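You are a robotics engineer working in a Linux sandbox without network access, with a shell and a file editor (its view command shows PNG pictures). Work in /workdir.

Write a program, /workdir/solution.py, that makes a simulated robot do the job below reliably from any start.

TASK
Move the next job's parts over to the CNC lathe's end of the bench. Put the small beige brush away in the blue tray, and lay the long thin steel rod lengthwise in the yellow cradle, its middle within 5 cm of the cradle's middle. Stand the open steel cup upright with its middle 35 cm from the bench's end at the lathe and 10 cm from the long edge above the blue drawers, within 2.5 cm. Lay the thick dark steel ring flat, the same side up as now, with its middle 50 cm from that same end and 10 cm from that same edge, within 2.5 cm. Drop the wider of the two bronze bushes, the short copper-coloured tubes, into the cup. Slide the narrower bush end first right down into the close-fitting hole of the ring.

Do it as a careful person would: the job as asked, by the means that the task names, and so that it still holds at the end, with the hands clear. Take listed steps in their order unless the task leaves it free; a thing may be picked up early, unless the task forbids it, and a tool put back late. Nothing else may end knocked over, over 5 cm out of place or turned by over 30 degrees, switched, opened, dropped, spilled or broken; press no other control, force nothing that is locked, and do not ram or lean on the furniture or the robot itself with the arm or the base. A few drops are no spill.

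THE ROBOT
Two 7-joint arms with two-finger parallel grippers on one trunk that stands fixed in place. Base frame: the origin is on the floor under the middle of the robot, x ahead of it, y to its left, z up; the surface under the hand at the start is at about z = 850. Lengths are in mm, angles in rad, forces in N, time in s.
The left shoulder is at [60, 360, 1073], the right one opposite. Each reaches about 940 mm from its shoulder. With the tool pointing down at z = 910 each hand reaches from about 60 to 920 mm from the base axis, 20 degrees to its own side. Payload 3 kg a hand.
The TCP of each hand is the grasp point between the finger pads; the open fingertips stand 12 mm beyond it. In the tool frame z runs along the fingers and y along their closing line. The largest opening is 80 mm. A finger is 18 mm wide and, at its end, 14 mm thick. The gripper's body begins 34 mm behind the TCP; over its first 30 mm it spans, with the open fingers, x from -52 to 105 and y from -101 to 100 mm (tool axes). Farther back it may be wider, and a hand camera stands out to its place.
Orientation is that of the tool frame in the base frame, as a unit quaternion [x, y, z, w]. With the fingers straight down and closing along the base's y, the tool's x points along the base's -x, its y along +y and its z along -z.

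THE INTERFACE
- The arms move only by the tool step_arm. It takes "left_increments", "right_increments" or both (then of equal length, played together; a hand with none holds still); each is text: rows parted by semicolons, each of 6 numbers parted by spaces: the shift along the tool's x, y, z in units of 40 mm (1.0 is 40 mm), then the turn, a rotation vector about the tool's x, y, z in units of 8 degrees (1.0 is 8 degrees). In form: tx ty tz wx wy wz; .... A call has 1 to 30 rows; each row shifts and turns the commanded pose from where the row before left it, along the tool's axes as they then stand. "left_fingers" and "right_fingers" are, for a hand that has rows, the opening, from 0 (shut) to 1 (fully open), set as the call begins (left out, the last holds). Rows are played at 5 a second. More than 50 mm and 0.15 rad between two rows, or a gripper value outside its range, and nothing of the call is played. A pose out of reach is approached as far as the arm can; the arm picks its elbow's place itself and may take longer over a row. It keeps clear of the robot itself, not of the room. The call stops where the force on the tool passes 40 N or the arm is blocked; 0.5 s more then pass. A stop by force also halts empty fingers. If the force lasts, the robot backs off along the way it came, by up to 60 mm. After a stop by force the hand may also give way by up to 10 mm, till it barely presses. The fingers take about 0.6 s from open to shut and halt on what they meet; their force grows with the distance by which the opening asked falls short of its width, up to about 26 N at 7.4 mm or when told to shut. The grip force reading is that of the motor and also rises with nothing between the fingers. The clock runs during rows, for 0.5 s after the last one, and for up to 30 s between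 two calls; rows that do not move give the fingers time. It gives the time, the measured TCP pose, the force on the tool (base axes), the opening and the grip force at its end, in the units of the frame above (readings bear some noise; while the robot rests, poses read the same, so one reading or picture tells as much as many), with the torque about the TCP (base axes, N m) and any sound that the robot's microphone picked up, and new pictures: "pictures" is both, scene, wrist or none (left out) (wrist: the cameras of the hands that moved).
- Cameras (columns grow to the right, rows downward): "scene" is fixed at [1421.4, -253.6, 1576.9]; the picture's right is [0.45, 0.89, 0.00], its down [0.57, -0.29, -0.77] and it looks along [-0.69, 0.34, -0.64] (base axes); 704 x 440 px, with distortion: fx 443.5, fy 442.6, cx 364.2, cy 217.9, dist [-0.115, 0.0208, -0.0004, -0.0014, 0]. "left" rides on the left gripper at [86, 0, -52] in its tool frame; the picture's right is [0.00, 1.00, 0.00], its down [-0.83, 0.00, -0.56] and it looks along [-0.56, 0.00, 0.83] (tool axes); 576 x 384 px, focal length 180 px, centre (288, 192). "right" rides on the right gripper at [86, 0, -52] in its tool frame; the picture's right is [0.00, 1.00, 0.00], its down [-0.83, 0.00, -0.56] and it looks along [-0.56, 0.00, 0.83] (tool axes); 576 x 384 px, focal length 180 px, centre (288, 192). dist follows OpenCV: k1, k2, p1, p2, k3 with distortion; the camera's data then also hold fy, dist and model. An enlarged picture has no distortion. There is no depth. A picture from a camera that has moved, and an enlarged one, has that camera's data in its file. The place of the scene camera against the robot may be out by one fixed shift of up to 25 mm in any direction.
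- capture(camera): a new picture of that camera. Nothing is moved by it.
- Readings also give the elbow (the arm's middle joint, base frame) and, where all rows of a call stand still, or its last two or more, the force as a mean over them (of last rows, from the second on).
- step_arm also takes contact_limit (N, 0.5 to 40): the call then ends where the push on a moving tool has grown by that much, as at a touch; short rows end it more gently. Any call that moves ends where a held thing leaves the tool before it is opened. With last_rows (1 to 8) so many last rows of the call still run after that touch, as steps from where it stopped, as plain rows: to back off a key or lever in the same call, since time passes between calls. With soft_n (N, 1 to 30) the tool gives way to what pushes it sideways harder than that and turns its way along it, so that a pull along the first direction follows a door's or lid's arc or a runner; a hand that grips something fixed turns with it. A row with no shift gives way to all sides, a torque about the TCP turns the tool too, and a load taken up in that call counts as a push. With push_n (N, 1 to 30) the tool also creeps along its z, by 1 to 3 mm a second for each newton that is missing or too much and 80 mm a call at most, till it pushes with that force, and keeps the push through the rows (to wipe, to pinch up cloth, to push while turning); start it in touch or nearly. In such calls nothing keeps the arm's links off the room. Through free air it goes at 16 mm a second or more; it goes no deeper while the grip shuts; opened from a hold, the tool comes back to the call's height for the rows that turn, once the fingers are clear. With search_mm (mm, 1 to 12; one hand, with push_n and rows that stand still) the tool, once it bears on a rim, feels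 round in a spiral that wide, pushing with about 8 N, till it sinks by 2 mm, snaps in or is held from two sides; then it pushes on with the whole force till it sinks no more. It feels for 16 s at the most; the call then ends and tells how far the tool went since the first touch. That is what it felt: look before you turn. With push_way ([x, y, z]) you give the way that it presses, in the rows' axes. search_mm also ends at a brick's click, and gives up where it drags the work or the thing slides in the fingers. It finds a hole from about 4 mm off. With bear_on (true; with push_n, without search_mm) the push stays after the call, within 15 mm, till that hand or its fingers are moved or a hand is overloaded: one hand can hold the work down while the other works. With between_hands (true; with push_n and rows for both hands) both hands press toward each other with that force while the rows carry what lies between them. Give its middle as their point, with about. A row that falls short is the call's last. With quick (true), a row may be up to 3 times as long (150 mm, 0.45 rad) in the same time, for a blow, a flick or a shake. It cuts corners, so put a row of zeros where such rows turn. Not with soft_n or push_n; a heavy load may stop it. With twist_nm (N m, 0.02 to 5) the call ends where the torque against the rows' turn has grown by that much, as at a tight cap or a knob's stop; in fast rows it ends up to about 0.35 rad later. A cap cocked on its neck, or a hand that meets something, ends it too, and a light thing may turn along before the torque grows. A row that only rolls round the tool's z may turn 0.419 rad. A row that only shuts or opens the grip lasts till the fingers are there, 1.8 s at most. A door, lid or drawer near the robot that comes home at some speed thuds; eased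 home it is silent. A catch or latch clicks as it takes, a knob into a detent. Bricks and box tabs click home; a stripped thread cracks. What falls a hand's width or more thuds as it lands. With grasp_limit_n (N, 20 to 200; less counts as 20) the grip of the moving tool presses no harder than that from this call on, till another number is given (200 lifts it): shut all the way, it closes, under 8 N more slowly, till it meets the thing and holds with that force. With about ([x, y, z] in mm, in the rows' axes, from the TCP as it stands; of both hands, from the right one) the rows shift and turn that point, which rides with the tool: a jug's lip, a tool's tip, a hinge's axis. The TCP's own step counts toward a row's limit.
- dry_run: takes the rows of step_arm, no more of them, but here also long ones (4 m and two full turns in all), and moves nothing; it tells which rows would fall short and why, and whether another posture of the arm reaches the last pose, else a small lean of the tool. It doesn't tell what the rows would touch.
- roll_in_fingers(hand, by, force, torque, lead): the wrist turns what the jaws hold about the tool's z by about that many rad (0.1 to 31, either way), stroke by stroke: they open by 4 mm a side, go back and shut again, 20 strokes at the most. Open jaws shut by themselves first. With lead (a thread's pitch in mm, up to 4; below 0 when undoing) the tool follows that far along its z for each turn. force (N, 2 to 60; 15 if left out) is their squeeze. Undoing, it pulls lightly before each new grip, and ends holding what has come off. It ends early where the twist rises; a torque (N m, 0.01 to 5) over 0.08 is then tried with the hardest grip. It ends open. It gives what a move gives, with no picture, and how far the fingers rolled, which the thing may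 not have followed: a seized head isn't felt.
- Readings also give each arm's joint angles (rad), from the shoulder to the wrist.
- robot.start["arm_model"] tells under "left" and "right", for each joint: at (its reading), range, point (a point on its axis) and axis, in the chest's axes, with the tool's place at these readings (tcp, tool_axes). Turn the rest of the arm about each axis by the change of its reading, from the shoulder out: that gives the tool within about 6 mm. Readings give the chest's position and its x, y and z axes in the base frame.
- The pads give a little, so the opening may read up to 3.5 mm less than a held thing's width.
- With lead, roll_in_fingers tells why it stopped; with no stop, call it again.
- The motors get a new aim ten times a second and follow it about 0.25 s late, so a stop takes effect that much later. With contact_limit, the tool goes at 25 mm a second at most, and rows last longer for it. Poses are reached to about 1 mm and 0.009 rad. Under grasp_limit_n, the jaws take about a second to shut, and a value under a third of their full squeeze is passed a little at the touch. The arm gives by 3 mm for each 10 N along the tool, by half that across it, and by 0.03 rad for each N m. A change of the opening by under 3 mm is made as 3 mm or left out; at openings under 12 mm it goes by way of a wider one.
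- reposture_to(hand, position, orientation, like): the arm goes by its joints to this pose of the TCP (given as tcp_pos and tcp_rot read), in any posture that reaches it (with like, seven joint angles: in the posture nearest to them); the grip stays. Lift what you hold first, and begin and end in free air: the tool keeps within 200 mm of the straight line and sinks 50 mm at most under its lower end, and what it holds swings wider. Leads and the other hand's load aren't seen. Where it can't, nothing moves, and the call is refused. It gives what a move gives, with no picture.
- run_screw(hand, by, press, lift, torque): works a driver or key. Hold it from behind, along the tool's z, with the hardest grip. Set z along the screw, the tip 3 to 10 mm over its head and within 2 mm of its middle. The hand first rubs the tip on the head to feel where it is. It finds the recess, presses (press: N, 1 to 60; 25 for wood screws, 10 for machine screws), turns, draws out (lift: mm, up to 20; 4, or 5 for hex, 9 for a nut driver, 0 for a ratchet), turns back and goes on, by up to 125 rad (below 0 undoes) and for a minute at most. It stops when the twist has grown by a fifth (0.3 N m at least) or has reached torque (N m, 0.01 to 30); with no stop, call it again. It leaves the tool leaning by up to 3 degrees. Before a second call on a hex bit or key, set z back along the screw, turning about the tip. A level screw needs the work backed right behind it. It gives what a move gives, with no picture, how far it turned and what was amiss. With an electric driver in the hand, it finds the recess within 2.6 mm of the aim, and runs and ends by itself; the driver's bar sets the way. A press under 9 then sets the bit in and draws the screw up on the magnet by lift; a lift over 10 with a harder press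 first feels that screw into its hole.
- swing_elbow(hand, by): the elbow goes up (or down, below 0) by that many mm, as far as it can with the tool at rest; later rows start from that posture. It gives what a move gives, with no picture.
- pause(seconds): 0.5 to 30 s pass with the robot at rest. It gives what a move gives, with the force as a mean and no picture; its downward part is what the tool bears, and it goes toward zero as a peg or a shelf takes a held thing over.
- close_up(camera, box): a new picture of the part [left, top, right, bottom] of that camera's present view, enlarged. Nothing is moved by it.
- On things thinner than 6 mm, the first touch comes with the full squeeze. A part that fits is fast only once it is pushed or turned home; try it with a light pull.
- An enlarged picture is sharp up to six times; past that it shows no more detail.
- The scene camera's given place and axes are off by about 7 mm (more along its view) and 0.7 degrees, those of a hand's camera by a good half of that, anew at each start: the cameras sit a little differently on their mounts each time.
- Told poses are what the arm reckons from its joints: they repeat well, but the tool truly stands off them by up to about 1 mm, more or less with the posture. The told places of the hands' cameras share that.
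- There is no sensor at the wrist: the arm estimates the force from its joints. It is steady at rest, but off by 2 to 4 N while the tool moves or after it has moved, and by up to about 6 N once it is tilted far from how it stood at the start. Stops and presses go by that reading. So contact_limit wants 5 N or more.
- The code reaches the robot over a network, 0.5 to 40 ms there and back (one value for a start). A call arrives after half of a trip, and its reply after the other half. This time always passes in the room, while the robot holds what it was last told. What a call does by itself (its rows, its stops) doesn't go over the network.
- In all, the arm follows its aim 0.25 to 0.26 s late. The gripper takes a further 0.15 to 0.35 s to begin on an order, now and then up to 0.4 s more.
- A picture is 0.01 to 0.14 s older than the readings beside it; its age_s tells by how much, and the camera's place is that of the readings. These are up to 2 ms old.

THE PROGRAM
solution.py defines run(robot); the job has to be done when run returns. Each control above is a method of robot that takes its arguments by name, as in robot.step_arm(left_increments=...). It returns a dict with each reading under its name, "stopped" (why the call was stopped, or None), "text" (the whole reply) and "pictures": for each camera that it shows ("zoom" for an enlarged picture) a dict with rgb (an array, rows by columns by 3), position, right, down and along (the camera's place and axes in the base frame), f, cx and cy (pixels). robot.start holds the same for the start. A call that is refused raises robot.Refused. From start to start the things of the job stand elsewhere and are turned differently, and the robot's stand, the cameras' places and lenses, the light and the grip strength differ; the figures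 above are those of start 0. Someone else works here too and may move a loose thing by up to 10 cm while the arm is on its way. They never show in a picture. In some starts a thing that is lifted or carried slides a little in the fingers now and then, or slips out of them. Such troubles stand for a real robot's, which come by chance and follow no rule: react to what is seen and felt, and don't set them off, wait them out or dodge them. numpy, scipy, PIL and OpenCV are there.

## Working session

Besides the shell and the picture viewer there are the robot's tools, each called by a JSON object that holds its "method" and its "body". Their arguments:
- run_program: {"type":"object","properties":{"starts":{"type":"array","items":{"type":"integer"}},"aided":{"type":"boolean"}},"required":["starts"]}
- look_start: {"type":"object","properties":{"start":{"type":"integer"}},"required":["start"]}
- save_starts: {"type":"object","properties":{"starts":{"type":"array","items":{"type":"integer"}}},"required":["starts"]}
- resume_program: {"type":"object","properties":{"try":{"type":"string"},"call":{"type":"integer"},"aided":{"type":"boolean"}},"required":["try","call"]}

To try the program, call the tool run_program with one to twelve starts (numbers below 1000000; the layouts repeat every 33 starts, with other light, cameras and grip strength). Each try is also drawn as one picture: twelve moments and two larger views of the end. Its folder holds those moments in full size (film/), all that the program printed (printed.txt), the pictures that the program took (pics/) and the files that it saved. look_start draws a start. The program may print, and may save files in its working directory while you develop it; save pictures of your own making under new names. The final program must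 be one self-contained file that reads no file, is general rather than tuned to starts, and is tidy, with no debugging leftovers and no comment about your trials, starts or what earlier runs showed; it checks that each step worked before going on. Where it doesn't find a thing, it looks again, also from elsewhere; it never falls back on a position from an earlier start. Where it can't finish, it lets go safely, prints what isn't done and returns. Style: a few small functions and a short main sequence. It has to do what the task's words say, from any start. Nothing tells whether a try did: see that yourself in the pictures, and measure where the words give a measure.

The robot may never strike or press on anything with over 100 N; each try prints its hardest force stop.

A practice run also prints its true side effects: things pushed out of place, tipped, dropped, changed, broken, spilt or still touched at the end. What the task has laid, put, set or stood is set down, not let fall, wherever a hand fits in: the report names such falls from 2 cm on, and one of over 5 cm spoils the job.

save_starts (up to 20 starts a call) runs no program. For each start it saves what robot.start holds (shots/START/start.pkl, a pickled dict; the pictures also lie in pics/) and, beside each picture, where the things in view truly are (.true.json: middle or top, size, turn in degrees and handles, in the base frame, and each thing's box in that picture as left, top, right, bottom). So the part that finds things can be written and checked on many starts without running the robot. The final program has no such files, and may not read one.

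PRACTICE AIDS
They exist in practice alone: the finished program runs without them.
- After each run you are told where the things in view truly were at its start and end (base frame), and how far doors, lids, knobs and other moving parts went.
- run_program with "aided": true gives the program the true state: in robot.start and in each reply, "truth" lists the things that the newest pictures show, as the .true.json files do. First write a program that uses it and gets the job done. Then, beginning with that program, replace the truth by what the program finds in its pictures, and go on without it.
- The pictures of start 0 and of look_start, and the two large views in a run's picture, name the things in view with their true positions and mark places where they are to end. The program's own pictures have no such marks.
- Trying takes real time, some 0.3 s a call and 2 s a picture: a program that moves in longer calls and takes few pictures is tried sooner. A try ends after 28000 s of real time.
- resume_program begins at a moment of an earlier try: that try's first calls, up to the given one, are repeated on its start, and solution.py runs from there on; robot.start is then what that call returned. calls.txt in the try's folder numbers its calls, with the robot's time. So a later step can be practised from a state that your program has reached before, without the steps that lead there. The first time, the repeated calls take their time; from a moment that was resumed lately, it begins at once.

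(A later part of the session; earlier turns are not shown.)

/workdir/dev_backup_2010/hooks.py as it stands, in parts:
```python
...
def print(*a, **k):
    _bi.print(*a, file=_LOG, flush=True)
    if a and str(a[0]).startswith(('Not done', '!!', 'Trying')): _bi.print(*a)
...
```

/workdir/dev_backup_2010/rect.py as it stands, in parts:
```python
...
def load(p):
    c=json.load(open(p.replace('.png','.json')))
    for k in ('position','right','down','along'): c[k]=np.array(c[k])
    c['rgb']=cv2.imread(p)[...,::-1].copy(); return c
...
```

```bash
cd /workdir; sed -n 1,460p solution.py
```

```text
"""Moves the next job's parts to the lathe's end of the bench.

Lengths are in mm, angles in rad. A pose is a 4 x 4 matrix in the base frame. A hand's pose is
that of its TCP with z up from the fingers and x away from its camera.
"""
from contextlib import suppress
from dataclasses import dataclass, field, replace
from itertools import product

import cv2
import numpy as np
from scipy.ndimage import gaussian_filter1d
from scipy.optimize import least_squares
from scipy.sparse.csgraph import dijkstra
from scipy.spatial import KDTree
from scipy.spatial.transform import Rotation

BENCH = 850.0            # height of the bench top
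HOVER = 980.0            # height of an empty hand that travels
FLIP = np.array([-1.0, 1.0, -1.0])      # from a hand's axes to its tool's axes
HAND_CAMERA = np.array([-86.0, 0.0, 52.0, 1.0])     # its place in the hand's frame


class Trouble(Exception):
    """A step did not work."""


# ---------------------------------------------------------------- poses

def pose(x=0.0, y=0.0, z=0.0, yaw=0.0, lean_x=0.0, lean_y=0.0):
    """Poses turned by yaw, then leaned so that their lower end swings toward (lean_x, lean_y)."""
    x, y, z, yaw, lean_x, lean_y = np.broadcast_arrays(x, y, z, yaw, lean_x, lean_y)
    zero = np.zeros(x.size)
    turn = (Rotation.from_rotvec(np.c_[lean_y.ravel(), -lean_x.ravel(), zero])
            * Rotation.from_rotvec(np.c_[zero, zero, yaw.ravel()]))
    out = np.tile(np.eye(4), (x.size, 1, 1))
    out[:, :3, :3], out[:, :3, 3] = turn.as_matrix(), np.c_[x.ravel(), y.ravel(), z.ravel()]
    return out.reshape(x.shape + (4, 4))


def poses(*values):
    """The poses for all combinations of the given values."""
    return pose(*np.array(list(product(*map(np.atleast_1d, values))), float).T)


def numbers(p):
    """The six numbers that pose() takes."""
    swing = -p[..., :2, 2]
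    size = np.linalg.norm(swing, axis=-1, keepdims=True)
    lean = swing * np.arctan2(size, p[..., 2, 2:3]) / np.maximum(size, 1e-9)
    yaw = np.arctan2(p[..., 1, 0] - p[..., 0, 1], p[..., 0, 0] + p[..., 1, 1])
    return np.concatenate([p[..., :3, 3], yaw[..., None], lean], -1)


def apply(p, points):
    return points @ np.swapaxes(p[..., :3, :3], -1, -2) + p[..., None, :3, 3]


def raised(p, by):
    return pose(z=by) @ p


def apart(p, q):
    """The distance of two poses along the bench."""
    return np.linalg.norm(p[..., :2, 3] - q[..., :2, 3], axis=-1)


def wrap(angle):
    return (angle + np.pi) % (2 * np.pi) - np.pi


def ramp(value, low, high):
    return np.clip((value - low) / (high - low), 0, 1)


def grid(*values):
    return np.array(list(product(*map(np.atleast_1d, values))), float)


# ---------------------------------------------------------------- arms

class Arm:
    """One arm: its last readings, its reach and its moves."""
    UPPER_ARM, FOREARM, FOREARM_KINK, WRIST_UP, WRIST_BACK = 326.5, 392.5, 0.21, 207.0, 88.0
    ELBOW_UP = [0, -0.9, 0, 2.6, 0, 1.4, 0]

    def __init__(self, robot, name):
        self.robot, self.name = robot, name
        self.side = 1 if name == "left" else -1
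        self.shoulder = np.add(robot.start["chest position"], robot.start["arm_model"][name]["point"][0])
        self.rest = pose(340, self.side * 360, 1130)
        self.camera_error, self.tints = np.zeros(6), []
        self.gripped = None     # the width of what the fingers have shut on
        self.read(robot.start)

    def read(self, reply):
        self.pose = pose(*reply[self.name + "_tcp_pos"])
        self.pose[:3, :3] = Rotation.from_quat(reply[self.name + "_tcp_rot"]).as_matrix() * FLIP
        self.width = reply[self.name + "_grip_width"]
        self.twisted = np.abs(reply[self.name + "_joint angles"])[[0, 2, 4]].max() > 1.2

    def to_wrist(self, p):
        return p[..., :3, 3] + self.WRIST_UP * p[..., :3, 2] - self.shoulder

    def spare_reach(self, p):
        way = self.to_wrist(p)
        up = (way * p[..., :3, 2]).sum(-1)
        out = np.sqrt((way ** 2).sum(-1) - up ** 2)
        return self.UPPER_ARM + self.FOREARM - np.hypot(out - self.WRIST_BACK, up)

    def straightness(self, p):
        """From 0 to 1, how near the hand comes to the line of the forearm, where the wrist would flip."""
        x, y, up = np.moveaxis(self.to_wrist(p), -1, 0)
        out = np.hypot(x, y) - self.WRIST_BACK
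        far = np.hypot(out, up)
        cosine = (far ** 2 + self.FOREARM ** 2 - self.UPPER_ARM ** 2) / (2 * far * self.FOREARM)
        forearm = np.arctan2(out, -up) - np.arccos(np.minimum(cosine, 1)) - self.FOREARM_KINK
        lean = -(p[..., 0, 2] * x + p[..., 1, 2] * y) / np.hypot(x, y)
        return ramp(forearm - lean, 0.55, 0)

    def wrist(self, p):
        """The yaw at the middle of the last joint's range, and how far the pose is turned from it."""
        x, y, _, yaw, lean_x, lean_y = np.moveaxis(numbers(p), -1, 0)
        out = np.arctan2(y - self.shoulder[1], x - self.shoulder[0])
        middle = out - self.side * np.pi / 4 - 0.8 * (lean_y * np.cos(out) - lean_x * np.sin(out))
        return middle, wrap(yaw - middle)

    def play(self, rows, opening=None, **options):
        """Makes one call of step_arm; tells whether it ran to its end."""
        options[self.name + "_increments"] = ";".join(" ".join(f"{v:.5f}" for v in row) for row in rows)
        if opening is not None:
            options[self.name + "_fingers"], self.gripped = opening / 80, None
        try:
            reply = self.robot.step_arm(**options)
        except self.robot.Refused:
            return False
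        self.read(reply)
        return not reply["stopped"]

    def move(self, goal, step=48.0, **options):
        """Goes straight to a pose, easing in and out."""
        ends = np.array([self.pose, goal])
        first, last = np.c_[numbers(ends)[:, :3], sum(self.wrist(ends)), numbers(ends)[:, 4:]]
        way = last - first
        count = int(1.5 * max(np.linalg.norm(way[:3]) / step, np.linalg.norm(way[3:]) / 0.13)) + 2
        s = np.linspace(0, 1, count + 1)
        return self.follow(pose(*(first + np.outer(s * s * (3 - 2 * s), way)).T), **options)

    def follow(self, path, **options):
        """Goes through the poses; tells whether it got to the last one with no stop."""
        steps = np.linalg.inv(path[:-1]) @ path[1:]
        turns = np.degrees(Rotation.from_matrix(steps[:, :3, :3]).as_rotvec())
        rows = np.c_[steps[:, :3, 3] * FLIP / 40, turns * FLIP / 8]
        played = all(self.play(rows[i:i + 30], **options) for i in range(0, len(rows), 30))
        return played and np.linalg.norm(self.pose[:3, 3] - path[-1, :3, 3]) < 12

    def rise(self, height, **options):
        by = height - self.pose[2, 3]
        return by < 3 or self.move(raised(self.pose, by), step=20, **options)

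    def travel(self, goal, **options):
        """Takes the empty hand to a pose by a way over everything on the bench."""
        return self.rise(min(HOVER, goal[2, 3])) and self.move(goal, **options)

    def park(self):
        """Takes the empty hand back from the bench, and the arm into its plain posture."""
        self.travel(self.rest)
        with suppress(self.robot.Refused):
            self.read(self.robot.reposture_to(hand=self.name, position=self.rest[:3, 3].tolist(),
                                              orientation=[0, 1, 0, 0], like=self.ELBOW_UP))

    def grip(self, opening):
        self.play(np.zeros((4, 6)), opening)
        self.gripped = None if opening else self.width

    def holds(self):
        return self.gripped is not None and self.width > max(self.gripped - 5, 4)


def hand_points(opening, shut):
    """Points on the underside of a hand whose fingers go from one opening to the other."""
    half = opening / 2
    finger = np.r_[grid([-9, 0, 9], np.linspace(shut / 2, half + 14, 5), -12),
                   grid([-10, 10], half + 19, 13), grid([-10, 10], half + 24, 22)]
    body = np.r_[grid([-20, 0, 20], np.linspace(-101, 101, 21), 34), grid([-28, 28], np.linspace(-100, 100, 9), 95)]
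    block = grid([29, 40, 52], [-17, 0, 17], 44)
    camera = np.r_[grid(-90, [-22, 0, 22], 46), grid([-106, -72, -50], [-22, 0, 22], 62)]
    return np.r_[finger, finger * [1, -1, 1], body, block, camera]


# ---------------------------------------------------------------- things

@dataclass(eq=False)
class Thing:
    """A thing on the bench. Its own origin is the middle of its foot, its own x its long way."""
    name: str
    blocks: list                    # what it takes up: x, y, half length, half width, rounding, height
    turns: int = 2                  # in how many turns about z it looks the same
    floor: float = 0.0              # height of the floor on which it bears other things
    width: float = 0.0              # between the shut fingers
    opening: float = 0.0            # of the fingers that go round it
    lift: float = 25.0              # how far it keeps over everything when it is carried
    sag: float = 0.0                # how much more over obstacles, as it may sink in the fingers
    grasps: list = field(default_factory=list)      # the hand's pose in the thing's frame, and its cost
    pose: np.ndarray = None         # where it was last seen or put
    seen_from: float = np.inf       # how far off the camera was that gave this pose
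    lost: bool = True               # whether it has to be looked for
    settled: bool = True            # whether it left the hand as it was meant to
    tipped: int = 0                 # by how many quarter turns it has rolled over
    blocked: list = field(default_factory=list)     # the poses of a hand that have not worked
    missed_by: list = field(default_factory=list)   # the arms in which it hung askew or missed its hole
    track: list = field(default_factory=list)       # its sightings since it last moved

    def turned(self, p):
        """For each pose, all those that look the same."""
        return p[..., None, :, :] @ pose(yaw=np.arange(self.turns) * 2 * np.pi / self.turns)

    def stance(self):
        return self.name + ("", " on its side", " on its back")[self.tipped]

    def top(self):
        return np.array([[0.0, 0.0, self.blocks[0][5]]])

    def box(self):
        _, _, a, b, _, height = self.blocks[0]
        return grid([-a, a], [-b, b], [0, height])

    def footprint(self):
        _, _, a, b, rounding, _ = self.blocks[0]
        if rounding >= a:
            return circle(a, 0, 24)
        return grid(np.linspace(-a, a, int(a / 4)), [-b, 0, b], 0)


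def circle(radius, z, count):
    angle = np.arange(count) * 2 * np.pi / count
    return np.c_[radius * np.cos(angle), radius * np.sin(angle), np.full(count, float(z))]


def grasps(along, across, height, leans, rolls=(0,), lean_cost=0.08):
    """Grasps with the middle of the pads at the given places, leaned by so many degrees."""
    found = []
    for x, y, lean, roll in grid(along, across, leans, rolls):
        hand = pose(x, y, height, 0, np.radians(lean), np.radians(roll)) @ pose(z=3.5)
        lowest = apply(hand, hand_points(40, 40))[:, 2].min()
        if lowest > -6:
            cost = lean_cost * abs(lean) + abs(roll) + ((x - np.mean(along)) / 30) ** 2
            found.append((raised(hand, max(0, 2 - lowest)), cost))
    return found


def presses(thing):
    """Poses of a hand with its fingertips just over the top of a long thing, and their costs.

    Leaned fingertips bear on their edge, which has to run across the thing lest that roll over."""
    _, _, half_length, _, _, height = thing.blocks[0]
    along = np.arange(27.5 - half_length, min(half_length - 25, 50), 20)
    return [(pose(x, 0, height + 4, yaw) @ pose(lean_x=lean) @ pose(z=12),
             abs(x) / 20 + lean * (8 + 80 * np.sin(yaw) ** 4))
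            for x, yaw, lean in grid(along, np.arange(12) * np.pi / 6, (0, 0.3, 0.55))]


def round_thing(name, radius, height, **rest):
    return Thing(name, [(0, 0, radius, radius, radius, height)], turns=24, **rest)


def make_things():
    leans = (0, -8, 8, -16, 16)
    walls = [(0, s * 58.5, 85, 1.5, 0, 30) for s in (-1, 1)] + [(s * 83.5, 0, 1.5, 60, 0, 30) for s in (-1, 1)]
    wedges = [(a * 130, b * y, 20, half, 0, top) for a, b in product((-1, 1), repeat=2)
              for y, half, top in ((54, 31, 28), (64, 21, 45), (74, 11, 62))]
    return [
        Thing("cradle", [(0, 0, 150, 85, 0, 10)] + wedges, floor=10),
        Thing("tray", [(0, 0, 85, 60, 0, 4)] + walls, floor=4),
        Thing("brush", [(0, 0, 47.5, 18, 0, 34)], width=36, opening=56, lift=15, sag=30,
              grasps=grasps((-26, -13, 0, 13, 26), 0, 22, (0, -12, 12, -22, 22, 30, 38))),
        Thing("rod", [(0, 0, 150, 9, 0, 16)], turns=1, width=17, opening=40, lift=45,
              grasps=[(hand @ pose(yaw=yaw), cost) for hand, cost in grasps(-28, 0, 8, (0, -14, 14), (0, -7, 7))
                      for yaw in (0, np.pi)]),
        round_thing("cup", 35, 60, floor=8, width=70, opening=80, lift=40,
                    grasps=grasps(0, 0, 37, leans, lean_cost=0.5)),
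        round_thing("ring", 40, 25, width=26, opening=39, grasps=grasps(0, (-26.6, 26.6), 16, leans, lean_cost=0.5)),
        round_thing("wide bush", 20, 35, width=39, opening=58, grasps=grasps(0, 0, 27, leans, lean_cost=0.5)),
        round_thing("narrow bush", 16, 35, width=31.5, opening=50,
                    grasps=grasps(0, 0, 26.5, leans, lean_cost=3) + [(pose(z=41.5), 60)]),
    ]


# ---------------------------------------------------------------- planning

PLACES = {"cup": pose(100, 350), "ring": pose(100, 500)}      # from the long edge and from the lathe's end
RELAY_COST = 10


@dataclass
class Goal:
    """Where a thing is to go."""
    thing: Thing
    sites: callable                 # gives for an arm the poses that will do, with their costs
    reached: callable = None
    host: Thing = None              # what takes the thing up
    deliver: callable = None        # how it gets there, unless it is plainly set down
    first: "Goal" = None            # what has to hold before
    grasps: list = None             # those that it takes, unless they are the thing's own


def near_parts(points, things):
    """For each part of the things: its top, the sets of points that come near it, and how far beside it they are."""
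    flat = points[..., :2].astype(np.float32)
    middles = flat.mean(1)
    spread = np.linalg.norm(flat - middles[:, None], axis=-1).max(initial=0)
    for thing in things:
        for x, y, a, b, rounding, height in thing.blocks:
            block = (thing.pose @ pose(x, y)).astype(np.float32)
            near = np.linalg.norm(middles - block[:2, 3], axis=1) < spread + np.hypot(a, b) + 60
            out = np.abs((flat[near] - block[:2, 3]) @ block[:2, :2]) - np.float32([a, b]) + rounding
            yield block[2, 3] + height, near, np.hypot(*np.maximum(out, 0).transpose(2, 0, 1)) - rounding


def clearance(points, things, floor):
    """For each set of points, how near it comes to those parts of the things that stand over a floor."""
    least = np.full(len(points), 60.0)
    for top, near, beside in near_parts(points, things):
        if top > floor + 1:
            least[near] = np.minimum(least[near], np.maximum(beside, points[near, :, 2] - top).min(1))
    return least


def climb(points, things):
    """For each set of points, how far it has to rise to get over the things that are under or close beside it."""
    most = np.zeros(len(points))
    for top, near, beside in near_parts(points, things):
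        most[near] = np.maximum(most[near], (top - points[near, :, 2] - 2 * np.maximum(beside - 18, 0)).max(1))
    return most


def squeeze(room, least, ample):
    """A cost that grows as room gets short."""
    return np.where(room < least, np.inf, 10 * (np.maximum(ample - room, 0) / (ample - least)) ** 2)


def hover_over(hand):
    return raised(hand, np.maximum(HOVER - hand[..., 2, 3], 60))


def hand_costs(arm, thing, grasp, sites, others):
    """For each site of the thing, the best pose of a hand that has it in this grasp, and its cost."""
    hands = thing.turned(sites) @ grasp
    turn = arm.wrist(hands)[1]
    cost = (squeeze(np.minimum(arm.spare_reach(hands), arm.spare_reach(hover_over(hands)) + 4), 8, 40)
            + squeeze(2.86 - np.abs(turn), 0.15, 0.6) + 0.3 * np.abs(turn - arm.side * np.pi / 4)
            + 20 * arm.straightness(hands) ** 2)
    for blocked in thing.blocked:
        cost += 15 * (np.abs(hands - blocked)[..., :3, :] < [0.4, 0.4, 0.4, 10]).all((-1, -2))
    able = np.isfinite(cost)
    room = clearance(apply(hands[able], hand_points(thing.opening, thing.width)), others, sites[:, 2, 3].min())
    cost[able] += squeeze(room, 4, 22)
    best = np.arange(len(sites)), cost.argmin(1)
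    return hands[best], cost[best]


def best_moves(arm, goal, fixed, fixed_costs, sites, others):
    """For each site, the best move of one arm between it and one of the fixed sites: cost, grasp, hand."""
    thing, best = goal.thing, [(np.inf, None, None)] * len(sites)
    for grasp, grasp_cost in (goal.grasps or thing.grasps) if len(sites) and len(fixed) else ():
        hands, costs = hand_costs(arm, thing, grasp, fixed, others)
        i = (costs + fixed_costs).argmin()
        if np.isfinite(costs[i]):
            totals = grasp_cost + costs[i] + fixed_costs[i] + hand_costs(arm, thing, grasp, sites, others)[1]
            best = [old if old[0] <= total else (total, grasp, hands[i]) for old, total in zip(best, totals)]
    return best


def with_room(thing, sites, costs, others, least, ample):
    """Those sites that leave room round the thing, the best first, with their costs."""
    room = clearance(apply(sites, thing.footprint()), others, sites[:, 2, 3].min(initial=np.inf))
    costs = costs + squeeze(room, least, ample)
    order = np.argsort(costs)[:np.isfinite(costs).sum()]
    return sites[order], costs[order]


def free_sites(cell, thing):
    """Places on the bare bench between the arms."""
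    yaws = 0 if thing.turns > 2 else np.radians(np.arange(0, 360 // thing.turns, 15))
    sites = poses(cell.corner[0, 3] + np.arange(50, 280, 20), np.arange(-200, 201, 20), BENCH, yaws)
    sites = sites[np.min([apart(sites, cell.corner @ place) for place in PLACES.values()], axis=0) > 110]
    costs = (sites[:, 1, 3] / 150) ** 2 + ((sites[:, 0, 3] - cell.corner[0, 3] - 120) / 100) ** 2
    far = np.max([np.linalg.norm(sites[:, :2, 3] - arm.shoulder[:2], axis=1) for arm in cell.arms], axis=0)
    sites, costs = with_room(thing, sites, costs + squeeze(820 - far, 0, 60), cell.others(thing), 8, 45)
    return sites[:250], costs[:250]


def aside(cell, thing):
    return Goal(thing, lambda arm: free_sites(cell, thing))


def onward_costs(cell, goal, spots):
    """For each spot, the cost of the best move from there to a goal."""
    moves = [best_moves(arm, goal, *goal.sites(arm), spots, cell.others(goal.thing)) for arm in cell.arms]
    return np.min([[move[0] for move in moves_of_arm] for moves_of_arm in moves], axis=0)


def relay(cell, goal):
    """A goal on the way to another one: places between the arms from which the thing can get on."""
    thing = goal.thing
    spots, costs = free_sites(cell, thing)
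    costs = costs + onward_costs(cell, goal, spots) + RELAY_COST
    return Goal(thing, lambda arm: with_room(thing, spots, costs, cell.others(thing), 8, 12))


def into_the_open(cell, thing):
    """The goal of dragging a thing, straight and over free ground, to where a hand can take it."""
    shifts = grid(range(-120, 121, 15), range(-75, 76, 15), 0)
    swept = np.concatenate([thing.footprint() + part * shifts[:, None] for part in np.linspace(0.2, 1, 5)], axis=1)
    swept[(np.abs(swept[..., :2]) <= thing.blocks[0][2:4]).all(-1), 2] = 100       # the ground that it covers now
    floor = cell.level(thing, thing.pose @ pose(*thing.footprint().T)).max()
    spots = thing.pose @ pose(*shifts[clearance(apply(thing.pose, swept), cell.others(thing), floor) > 3].T)
    spots = spots[spots[:, 0, 3] > cell.corner[0, 3] + 70]
    costs = apart(spots, thing.pose) / 50 + onward_costs(cell, aside(cell, thing), spots)
    return Goal(thing, lambda arm: (spots, costs), deliver=drag, grasps=presses(thing))


def best_move(cell, goal):
    """The cost of the best single move to a goal, and that move: arm, grasp, the hand's pose at the thing, goal."""
    options = [(np.inf, None)]
    for arm in cell.arms:
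        sites, costs = goal.sites(arm)
        moves = best_moves(arm, goal, goal.thing.pose[None], np.zeros(1), sites, cell.others(goal.thing))
        options += [(cost + extra, (arm, grasp, hand, goal)) for (cost, grasp, hand), extra in zip(moves, costs)]
    return min(options, key=lambda option: option[0])


def plan(cell, goal):
    """The next move toward a goal, straight there or to a place between the arms; None if there is none."""
    cost, move = best_move(cell, goal)
    if cost > RELAY_COST:
        relay_cost, relay_move = best_move(cell, relay(cell, goal))
        return relay_move if relay_cost < cost else move
    return move


def plan_clearing(cell, goal):
    """The next move of a loose thing that is in the way of a goal, or one that drags a long thing into the open."""
    thing = goal.thing
    for other in cell.others(thing):
        if other.grasps and other is not goal.host:
            kept, other.pose = other.pose, None
            helps = plan(cell, goal)
            other.pose = kept
            move = helps and plan(cell, aside(cell, other))
            if move:
                return move
    if thing.turns <= 2 and not plan(cell, aside(cell, thing)):
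        return best_move(cell, into_the_open(cell, thing))[1]
    return None


def best_landing(cell, arm, grasp, goal):
    """The pose in which the hand sets down what it holds."""
    sites, costs = goal.sites(arm)
```

```bash
cd /workdir; sed -n 460,560p solution.py
```

```text
    sites, costs = goal.sites(arm)
    if len(sites):
        hands, hand_cost = hand_costs(arm, goal.thing, grasp, sites, cell.others(goal.thing))
        total = costs + hand_cost + 0.3 * np.abs(arm.wrist(hands)[1] - arm.wrist(arm.pose)[1])
        if np.isfinite(total.min()):
            return hands[total.argmin()]
    raise Trouble(f"the {goal.thing.name} cannot be set down")


def route(cell, arm, thing, grasp, goal):
    """The poses on the bench by which a held thing gets to a goal, round other things rather than over them."""
    ends, size = np.array([arm.pose, goal]), np.array([20, 20, 0.25])
    first, last = numbers(ends @ np.linalg.inv(grasp))
    way = np.r_[last[:2] - first[:2], np.diff(sum(arm.wrist(ends)))] / size
    nodes = np.r_[[np.zeros(3), way], grid(*(np.arange(min(0, w) - 7, max(0, w) + 8) for w in way.round()))]
    x, y, yaw = (first[[0, 1, 3]] + nodes * size).T
    sites = pose(x, y, BENCH, yaw)
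    hands = raised(sites @ grasp, 70)
    cost = (1 + (climb(apply(sites, thing.footprint()), cell.others(thing)) / (thing.lift / 2)) ** 3
            + (np.maximum(np.abs(x - cell.corner[0, 3] - 250) - 170, 0) / 12) ** 3
            + 60 * arm.straightness(hands) ** 3
            + 1000 * ((arm.spare_reach(hands) < 8) | (np.abs(arm.wrist(hands)[1]) > 2.7)))
    graph = KDTree(nodes).sparse_distance_matrix(KDTree(nodes), 1.8, output_type="coo_matrix")
    graph.data *= cost[graph.row] + cost[graph.col]
    onward, path = dijkstra(graph, indices=1, return_predecessors=True)[1], [0]
    while path[-1] != 1:
        path.append(onward[path[-1]])
    run = np.r_[0, np.cumsum(np.linalg.norm(np.diff(nodes[path], axis=0), axis=1) + 0.001)]
    at = np.arange(-2, run[-1] + 2.5, 0.5)
    offsets = np.array([np.interp(at, run, values) for values in nodes[path].T]).T
    x, y, yaw = (first[[0, 1, 3]] + gaussian_filter1d(offsets, 1.5, axis=0, mode="nearest") * size).T
    return pose(x, y, BENCH, yaw, *np.linspace(first[4:], last[4:], len(at)).T)


# ---------------------------------------------------------------- how things look

def marks(line, count, facing=0, radius=0.0, reverse=0.0):
    """Marks spread along an edge whose brighter side is on its left.

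    A mark holds its place, the edge's way, the side from which it shows (facing: 1 from the right, -1 from the
    left, 0 from above), the radius of a round body about the line, and the credit for reversed contrast."""
    line = np.asarray(line, float)
    legs = np.diff(line, axis=0)
    run = np.r_[0, np.cumsum(np.linalg.norm(legs, axis=1))]
    at = (np.arange(count) + 0.5) * run[-1] / count
    leg = np.searchsorted(run, at) - 1
    way = legs[leg] / np.diff(run)[leg, None]
    side = facing * np.cross(way, [0, 0, 1]) if facing else np.tile([0, 0, 1], (count, 1))
    place = line[leg] + way * (at - run[leg])[:, None]
    return np.c_[place, way, side, np.zeros(count) + radius, np.full(count, reverse)]


def loop(a, b, rounding, z):
    """A closed outline with rounded corners, anticlockwise."""
    corners = np.repeat([[1, 1, 0], [-1, 1, 0], [-1, -1, 0], [1, -1, 0]], 24, axis=0)
    line = circle(rounding, z, 96) + corners * [a - rounding, b - rounding, 0]
    return np.r_[line, line[:1]]


def rim(radius, z, count, hole=False, **rest):
    return marks(loop(radius, radius, radius, z)[::-1 if hole else 1], count, **rest)


def flanks(start, end, count, radius, **rest):
    """The two outlines of a round body."""
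    return np.r_[marks([start, end], count, radius=radius, **rest),
                 marks([end, start], count, radius=np.flip(radius), **rest)]


def walls(top, foot, count):
    """The outline of a solid with upright walls: its top where these face away, else its foot."""
    return np.r_[marks(top, count, facing=-1), marks(top * [1, 1, 0] + [0, 0, foot], count, facing=1)]


@dataclass(eq=False)
class Looks:
    """What a thing shows in a picture."""
    colour: str
    spots: np.ndarray       # points that have this colour
    edges: list             # groups of marks, each with the layer of the picture in which it shows
    enough: float = 0.75    # the share of the marks that has to be in view


def bush_looks(radius):
    return Looks("tan", circle(radius - 2.5, 35, 12),
                 [("warm", rim(radius - 0.25, 35, 32)), ("light", rim(radius - 5.4, 35, 32, hole=True)),
                  ("warm", np.r_[rim(radius - 1, 0, 20, facing=1), flanks([0, 0, 3], [0, 0, 30], 5, radius - 0.5)])])


def rod_looks():
    butt, shoulder, tip, taper = [-150, 0, 8], [60, 0, 8], [150, 0, 8], np.linspace(6.5, 3, 10)
    gable = np.array([[0, 8, 4.6], [0, 0, 9.2], [0, -8, 4.6]])
    return Looks("green", grid(np.linspace(-145, 55, 20), [-3, 3], 10), [
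        ("light", flanks(butt, shoulder, 16, 8.6, reverse=0.7)),
        ("green", np.r_[flanks(butt, shoulder, 16, 8.6), flanks(shoulder, tip, 10, taper)]),
        ("light", flanks(shoulder, tip, 10, taper - 1.5, reverse=0.3)),
        ("light", np.r_[marks(gable + butt, 10, reverse=1), marks(gable + shoulder, 8, reverse=1)])])


def make_looks():
    half = np.array([[150, -85, 62], [150, -23, 10], [150, 23, 10], [150, 85, 62], [110, 85, 62], [109.5, 85, 10],
```

```bash
cd /workdir; cat dev/p4_job.py
```

```text
# ---------------------------------------------------------------- handling

def lower(arm, goal, step=4.0, force=6):
    """Goes down till it touches; gives how far it stays over the goal."""
    for _ in range(3):
        height = arm.pose[2, 3]
        if arm.move(goal, step, contact_limit=force) or height - arm.pose[2, 3] < 2:
            break
    return arm.pose[2, 3] - goal[2, 3]


def aim(cell, arm, thing, hand):
    """Looks at a thing; gives the pose to take it in, or None if things no longer lie as planned."""
    planned, tipped = thing.pose, thing.tipped
    cell.look(arm, thing)
    if thing.lost or thing.tipped != tipped:
        thing.blocked.append(hand)
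        return None
    moved = thing.pose @ np.linalg.inv(planned)
    points = apply(moved @ hand[None], hand_points(thing.opening, thing.width))
    room = clearance(points, cell.others(thing), thing.pose[2, 3])[0]
    return moved @ hand if apart(thing.pose, planned) <= 20 and abs(numbers(moved)[3]) <= 0.2 and room >= 3 else None


def approach(cell, arm, thing, hand):
    """Comes down over a thing, and aims from high up and again from close by; gives what aim() gives."""
    if not cell.go(arm, hover_over(hand), opening=thing.opening):
        thing.blocked.append(hand)
        return None
    hand = aim(cell, arm, thing, hand)
    if hand is None:
        return None
    arm.move(raised(hand, max(45, BENCH + 88 - (hand @ HAND_CAMERA)[2])), step=20, contact_limit=10)
    return aim(cell, arm, thing, hand)


def lifted(hand, grasp, lift):
    """The hand's pose with the foot of what it holds so far over the bench."""
    return raised(hand, BENCH + lift - (hand @ np.linalg.inv(grasp))[..., 2, 3])


def take(arm, thing, hand):
    """Grips a thing, and checks by the fingers' opening that it is held."""
    if not arm.move(raised(hand, 40), contact_limit=10) or lower(arm, hand, step=6) > 3:
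        thing.blocked.append(hand)
        raise Trouble(f"the hand does not get down to the {thing.name}")
    arm.grip(0)
    if abs(arm.width - thing.width) > 5:
        arm.grip(thing.opening)
        raise Trouble(f"the {thing.name} is not between the fingers")
    thing.settled = False


def press_on(arm, thing, hand):
    """Sets the shut fingertips on a thing's top, and checks by their height that it is there."""
    arm.move(raised(hand, 35), opening=0, contact_limit=10)
    if lower(arm, raised(hand, -14)) < 2:
        thing.blocked.append(hand)
        raise Trouble(f"the {thing.name} is not felt")


def check_balance(cell, arm, rod, grasp, hand):
    """Lifts the rod, and puts it back for a better grasp unless it is seen to hang level."""
    if arm.move(lifted(hand, grasp, 100), step=15) and not cell.view(arm).rod_is_level(arm.pose):
        rod.missed_by.append(arm)
        lower(arm, hand, step=6)
        let_go(arm, rod)
        raise Trouble("the rod hangs askew")


def haul(cell, arm, thing, grasp, goal):
    """Carries a thing slowly to a pose of the hand, and no higher than what lies along its way asks for."""
    way = route(cell, arm, thing, grasp, goal) @ grasp
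    points = np.r_[apply(np.linalg.inv(grasp), thing.footprint()), hand_points(thing.width, thing.width)]
    rise = climb(apply(way, points), cell.others(thing))
    heights = way[:, 2, 3] + thing.lift + rise + np.minimum(rise, thing.sag)
    heights[[0, -1]] = np.maximum(heights[[0, -1]], [arm.pose[2, 3], goal[2, 3]])
    rows = np.arange(len(way))
    way[:, 2, 3] = (heights - 7 * np.abs(rows - rows[:, None])).max(1)
    arrived = arm.holds() and arm.rise(way[0, 2, 3]) and arm.follow(np.r_[[arm.pose], way[1:]])
    if not arm.holds():
        raise Trouble(f"the {thing.name} was lost on the way")
    if not arrived:
        raise Trouble(f"the arm does not get there with the {thing.name}")


def carry(cell, arm, grasp, goal, landing=best_landing):
    """Brings what the hand holds over its best site, as it looks from there; gives the hand's pose at the site."""
    for looks in range(6):
        hand = landing(cell, arm, grasp, goal)
        if looks and apart(hand, arm.pose) < 10 and np.abs(hand - arm.pose)[:3, :3].max() < 0.3:
            return hand
        haul(cell, arm, goal.thing, grasp, lifted(hand, grasp, 75 if goal.host else 0))
        cell.look(arm, goal.host, goal.thing, grasp)
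        if goal.host and goal.host.lost or goal.first and not goal.first.reached():
            raise Trouble(f"the {goal.host.name} is not where it was")
    raise Trouble(f"the place for the {goal.thing.name} keeps changing")


def let_go(arm, thing):
    thing.settled = arm.holds()
    arm.grip(min(thing.opening, thing.width + 12))


def set_down(cell, arm, grasp, goal):
    hand = carry(cell, arm, grasp, goal)
    arm.move(raised(hand, 25), step=15, contact_limit=10)
    gap = lower(arm, raised(hand, -4), step=3)
    if gap > 26 or not arm.holds():
        raise Trouble(f"the {goal.thing.name} was not set down")
    let_go(arm, goal.thing)


def drop_in(cell, arm, grasp, goal):
    hand = carry(cell, arm, grasp, goal)
    if lower(arm, raised(hand, -14)) > 9 or not arm.holds():
        raise Trouble(f"the {goal.thing.name} does not go in")
    let_go(arm, goal.thing)


def dipped(side, shift, depth, lean=22):
    """The narrow bush in the frame of the hole's mouth, leaned by so many degrees about one edge of its foot."""
    return pose(0, side * (16 + shift), -depth) @ pose(lean_y=-side * np.radians(lean)) @ pose(0, -side * 16)


def best_dip(cell, arm, grasp, goal):
    """The cost of dipping the bush into its hole, the hand's upright pose at the mouth, and the side to lean to."""
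    options = []
    for side in (1, -1):
        leaned = dipped(side, 5, 0) @ grasp
        hands, costs = hand_costs(arm, goal.thing, leaned, goal.sites(arm)[0], cell.others(goal.thing))
        options.append((costs[0], hands[0] @ np.linalg.inv(leaned) @ grasp, side))
    return min(options, key=lambda option: option[0])


def dip(arm, bush, grasp, mouth, side):
    """Feels for the ring's face, dips the bush's edge into the hole and rights the bush against the hole's side;
    gives how deep it then goes in."""
    arm.move(mouth @ dipped(side, 8, -14) @ grasp, step=15, contact_limit=10)
    face = lower(arm, mouth @ dipped(side, 8, 6) @ grasp, step=1.5) - 6
    if not -4 < face < 9:
        bush.blocked.append(mouth @ dipped(side, 5, 0) @ grasp)
        raise Trouble("the ring's face is not felt")
    mouth = raised(mouth, face)
    rows, *keys = np.transpose([(0, 8, 0, 22), (1, 8, -4, 22), (4, -7, -4, 22), (8, -7, 3.4, 22), (14, 2.5, 3.4, 22),
                                (27, 4.5, 3.4, 0), (30, 4.5, 5.4, 0)])
    arm.follow(mouth @ dipped(side, *(np.interp(np.arange(31), rows, key) for key in keys)) @ grasp)
    return 15 - lower(arm, raised(arm.pose, (mouth @ grasp)[2, 3] - 15 - arm.pose[2, 3]), step=3)


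def slide_in(cell, arm, grasp, goal):
    mouth = carry(cell, arm, grasp, goal, lambda *args: best_dip(*args)[1]) @ np.linalg.inv(grasp)
    cost, _, side = best_dip(cell, arm, grasp, goal)
    if not np.isfinite(cost) or dip(arm, goal.thing, grasp, mouth, side) < 1.7 and arm.holds():
        goal.thing.missed_by.append(arm)
        raise Trouble("the narrow bush does not go in")
    let_go(arm, goal.thing)
    press_home(arm, BENCH + goal.thing.top()[0, 2] + 12)
    goal.thing.settled = True


def press_home(arm, height):
    """Presses on the bush with the fingertips, crosswise by turns, till the hand gets down to this height."""
    for force in (20, 20, 30, 30):
        x, y, _, yaw = numbers(arm.pose)[:4]
        hand = pose(x, y, height, yaw - np.sign(arm.wrist(arm.pose)[1]) * np.pi / 2)
        arm.rise(height + 32)
        arm.move(raised(hand, 32), opening=6)
        gap = lower(arm, raised(hand, -4), step=3, force=force) - 4
        if gap < 2.5:
            return
        if gap > 24:
            break
    raise Trouble("the narrow bush does not go right down")


def drag(cell, arm, grasp, goal):
    """Slides a thing along the bench under the fingertips."""
    way = (best_landing(cell, arm, grasp, goal) @ np.linalg.inv(grasp) - goal.thing.pose)[:2, 3]
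    arm.move(pose(*way) @ arm.pose, step=6, push_n=10, push_way=(-arm.pose[2, :3] * FLIP).tolist())


def upending(yaw=0.0):
    """The poses of a hand that swings the brush, held near one end, from lying to standing."""
    angle = np.linspace(0, np.pi / 2, 25)
    height = 73.5 * np.sin(angle) + 17 * np.cos(angle)
    return pose(26, yaw=yaw) @ pose(0, 0, height, 0, angle - np.pi / 4) @ pose(z=3.5)


def upending_sites(cell, arm, brush, turn):
    """Sites with room and reach to swing the brush up, and down again after a turn; the best first."""
    others, yaws = cell.others(brush), np.radians(np.arange(0, 360, 15))
    sites = cell.corner @ poses(np.arange(75, 330, 25), np.arange(320, 1075, 25), 0, yaws) @ pose(-26)
    laid = sites @ upending(turn)[0] @ np.linalg.inv(upending()[0])
    costs = apart(sites, brush.pose) / 100 + squeeze(clearance(apply(laid, brush.footprint()), others, BENCH), 8, 45)
    for hand in np.r_[upending()[[0, -1]], upending(turn)[[0, -1]]]:
        costs += hand_costs(arm, replace(brush, turns=1), hand, sites, others)[1]
    sites, costs = with_room(brush, sites, costs, others, 8, 45)
    return sites[:20], costs[:20]


def swing(arm, brush, path):
    """Takes the brush through these poses of the hand, just over the bench, and sets it down."""
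    arm.move(raised(path[0], 12), step=10)
    if arm.follow(np.r_[[arm.pose], raised(path[1:], 12)]):
        lower(arm, raised(path[-1], -4), step=3)
    let_go(arm, brush)


def turn_over(cell, arm, grasp, goal):
    """Stands the brush on end, takes it again from another side, and lays it down on its bristles."""
    brush = goal.thing
    turn = brush.tipped * np.pi / 2 * np.sign(arm.pose[:3, 1] @ brush.pose[:3, 1])

    def landing(*_):
        for site in upending_sites(cell, arm, brush, turn)[0]:
            return site @ grasp
        raise Trouble("there is no room to right the brush")
    site = carry(cell, arm, grasp, goal, landing) @ np.linalg.inv(grasp)
    swing(arm, brush, site @ upending())
    down = site @ upending(turn)[::-1]
    cell.go(arm, raised(down[0], 60), opening=brush.opening)
    take(arm, brush, down[0])
    swing(arm, brush, down)
    brush.tipped = 0


def put_aside(cell, arm, thing, grasp):
    """Lets go safely of what the hand holds."""
    with suppress(Trouble):
        set_down(cell, arm, grasp, aside(cell, thing))
    if arm.holds():
        lower(arm, lifted(arm.pose, grasp, -4))
        let_go(arm, thing)


def shift(cell, arm, grasp, hand, goal):
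    """Makes one planned move of a thing, and looks where it has come to."""
    thing = goal.thing
    hand = approach(cell, arm, thing, hand)
    if hand is None or goal.reached and goal.reached() and thing.settled:
        return
    try:
        (press_on if goal.deliver is drag else take)(arm, thing, hand)
        if thing.name == "rod" and arm.holds() and thing.missed_by.count(arm) < 3:
            check_balance(cell, arm, thing, grasp, hand)
        (goal.deliver or set_down)(cell, arm, grasp, goal)
    except Trouble as trouble:
        print(f"Trying again, as {trouble}.")
        if arm.holds():
            put_aside(cell, arm, thing, grasp)
    cell.expect(thing, arm.pose @ np.linalg.inv(grasp))
    arm.rise(HOVER)
    arm.grip(thing.opening)
    cell.look(arm, thing)


def bring(cell, goal):
    """Moves a thing, from hand to hand where it must, till it is seen at its goal; gives the number of moves."""
    for moves in range(14):
        for thing in filter(None, (goal.host, goal.thing)):
            cell.find(thing)
        due = goal.first if goal.first and not goal.first.reached() and not goal.reached() else goal
        move = None if due.reached() and due.thing.settled else plan(cell, due) or plan_clearing(cell, due)
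        if move:
            shift(cell, *move)
        elif due.reached():
            return moves
        else:
            raise Trouble(f"no hand can bring the {due.thing.name} to its place")
    raise Trouble(f"the {goal.thing.name} does not get to its place")


# ---------------------------------------------------------------- the job

def within(thing, host):
    """The numbers of a thing's pose in another one's frame."""
    return numbers(np.linalg.inv(host.pose) @ thing.pose)


def upright(cell, brush):
    """The goal of righting the brush. It is left to the left arm: the right elbow would swing out toward the lathe."""
    def sites(arm):
        found, costs = upending_sites(cell, arm, brush, brush.tipped * np.pi / 2)
        return found, costs if arm is cell.left else costs + np.inf
    return Goal(brush, sites, lambda: not brush.tipped, deliver=turn_over, grasps=[(upending()[0], 0)])


def brush_in_tray(cell, brush, tray):
    def sites(arm):
        local = poses(np.arange(-54, 55, 9), np.arange(-32, 33, 8), tray.floor, np.radians(np.arange(0, 180, 12)))
        local = local[(np.abs(apply(local, brush.footprint())[..., :2]) < [82, 57]).all((1, 2))]
        return with_room(brush, tray.pose @ local, apart(local, pose()) / 50, cell.others(brush), 5, 14)

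    def reached():
        x, y = within(brush, tray)[:2]
        return abs(x) < 66 and abs(y) < 42 and not brush.tipped
    return Goal(brush, sites, reached, tray, first=upright(cell, brush))


def rod_in_cradle(rod, cradle):
    def sites(arm):
        along, roll = grid((0, 7, 14, 21), np.radians((0, -5, 5, -10, 10, -16, 16))).T
        local = pose(along, 0, cradle.floor + 8, 0, 0, roll) @ pose(z=-8)
        costs = abs(along - 7) / 10 + 12 * abs(roll)
        return np.concatenate(cradle.turned(cradle.pose)[:, None] @ local), np.tile(costs, 2)

    def reached():
        x, y, _, yaw = within(rod, cradle)[:4]
        return np.hypot(x, y) < 38 and abs(y) < 18 and abs(np.sin(yaw)) < 0.1
    return Goal(rod, sites, reached, cradle)


def on_its_place(cell, thing, tolerance=20):
    place, play = cell.corner @ PLACES[thing.name], poses((-6, 0, 6), (-6, 0, 6))
    return Goal(thing, lambda arm: with_room(thing, place @ play, apart(play, pose()), cell.others(thing), 3, 10),
                lambda: apart(thing.pose, place) < tolerance)


def bush_in(cell, bush, host, deliver):
    def sites(arm):
        mouth = raised(host.pose, host.top()[0, 2])[None]
        return mouth, ramp(arm.spare_reach(mouth), 120, 0) + 3 * bush.missed_by.count(arm)

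    def reached():
        return apart(bush.pose, host.pose) < 14 and bush.pose[2, 3] < BENCH + 9
    return Goal(bush, sites, reached, host, deliver, on_its_place(cell, host, tolerance=13))


def work(cell):
    """Goes through the job, and again till a fresh look shows all of it done; gives what isn't done."""
    cradle, tray, brush, rod, cup, ring, wide, narrow = cell.things.values()
    goals = [brush_in_tray(cell, brush, tray), rod_in_cradle(rod, cradle), on_its_place(cell, cup),
             on_its_place(cell, ring), bush_in(cell, wide, cup, drop_in), bush_in(cell, narrow, ring, slide_in)]
    for again in range(4):
        moves, troubles = 0, []
        for goal in goals:
            goal.thing.lost |= again > 0
            try:
                moves += bring(cell, goal)
            except Trouble as trouble:
                troubles.append(trouble)
        if not moves and (again > 1 or not troubles):
            break
    return troubles


def run(robot):
    cell = Cell(robot)
    try:
        cell.survey()
        troubles = work(cell)
    except Trouble as trouble:
        troubles = [trouble]
    for trouble in troubles:
        print("Not done:", trouble)
    for arm in cell.arms:
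        arm.park()
```

```bash
cd /workdir; python3 -c "
from PIL import Image
ims=[Image.open('runs/050_start59/film/05_192s.png').convert('RGB'),Image.open('runs/050_start59/film/06_241s.png').convert('RGB')]
print(ims[0].size)
p=[Image.open('runs/050_start59/pics/%s_left.png'%n).convert('RGB') for n in ('092','098','103','111')]
W=1280
out=Image.new('RGB',(W,400+768))
for i,im in enumerate(ims): out.paste(im.resize((640,400)),(i*640,0))
for i,im in enumerate(p): out.paste(im,((i%2)*640,400+(i//2)*384))
out.save('dev/m1.png')
"; for n in 086 089 092 098 103 111; do python3 -c "
import json;d=json.load(open('runs/050_start59/pics/${n}_left.json'));print('$n',d.get('position'),d.get('along'))"; done
```

```text
(640, 400)
086 [806.6, 316.0, 990.6] [0.791, -0.249, -0.5588]
089 [569.6, 385.6, 1029.6] [0.5628, 0.0689, -0.8237]
092 [570.3, 389.4, 959.3] [0.5598, 0.0372, -0.8279]
098 [570.4, 389.2, 1014.1] [0.5615, 0.0444, -0.8263]
103 [489.5, -2.1, 986.2] [0.3959, 0.3966, -0.8282]
111 [491.4, -2.3, 1030.7] [0.3923, 0.3981, -0.8293]
```

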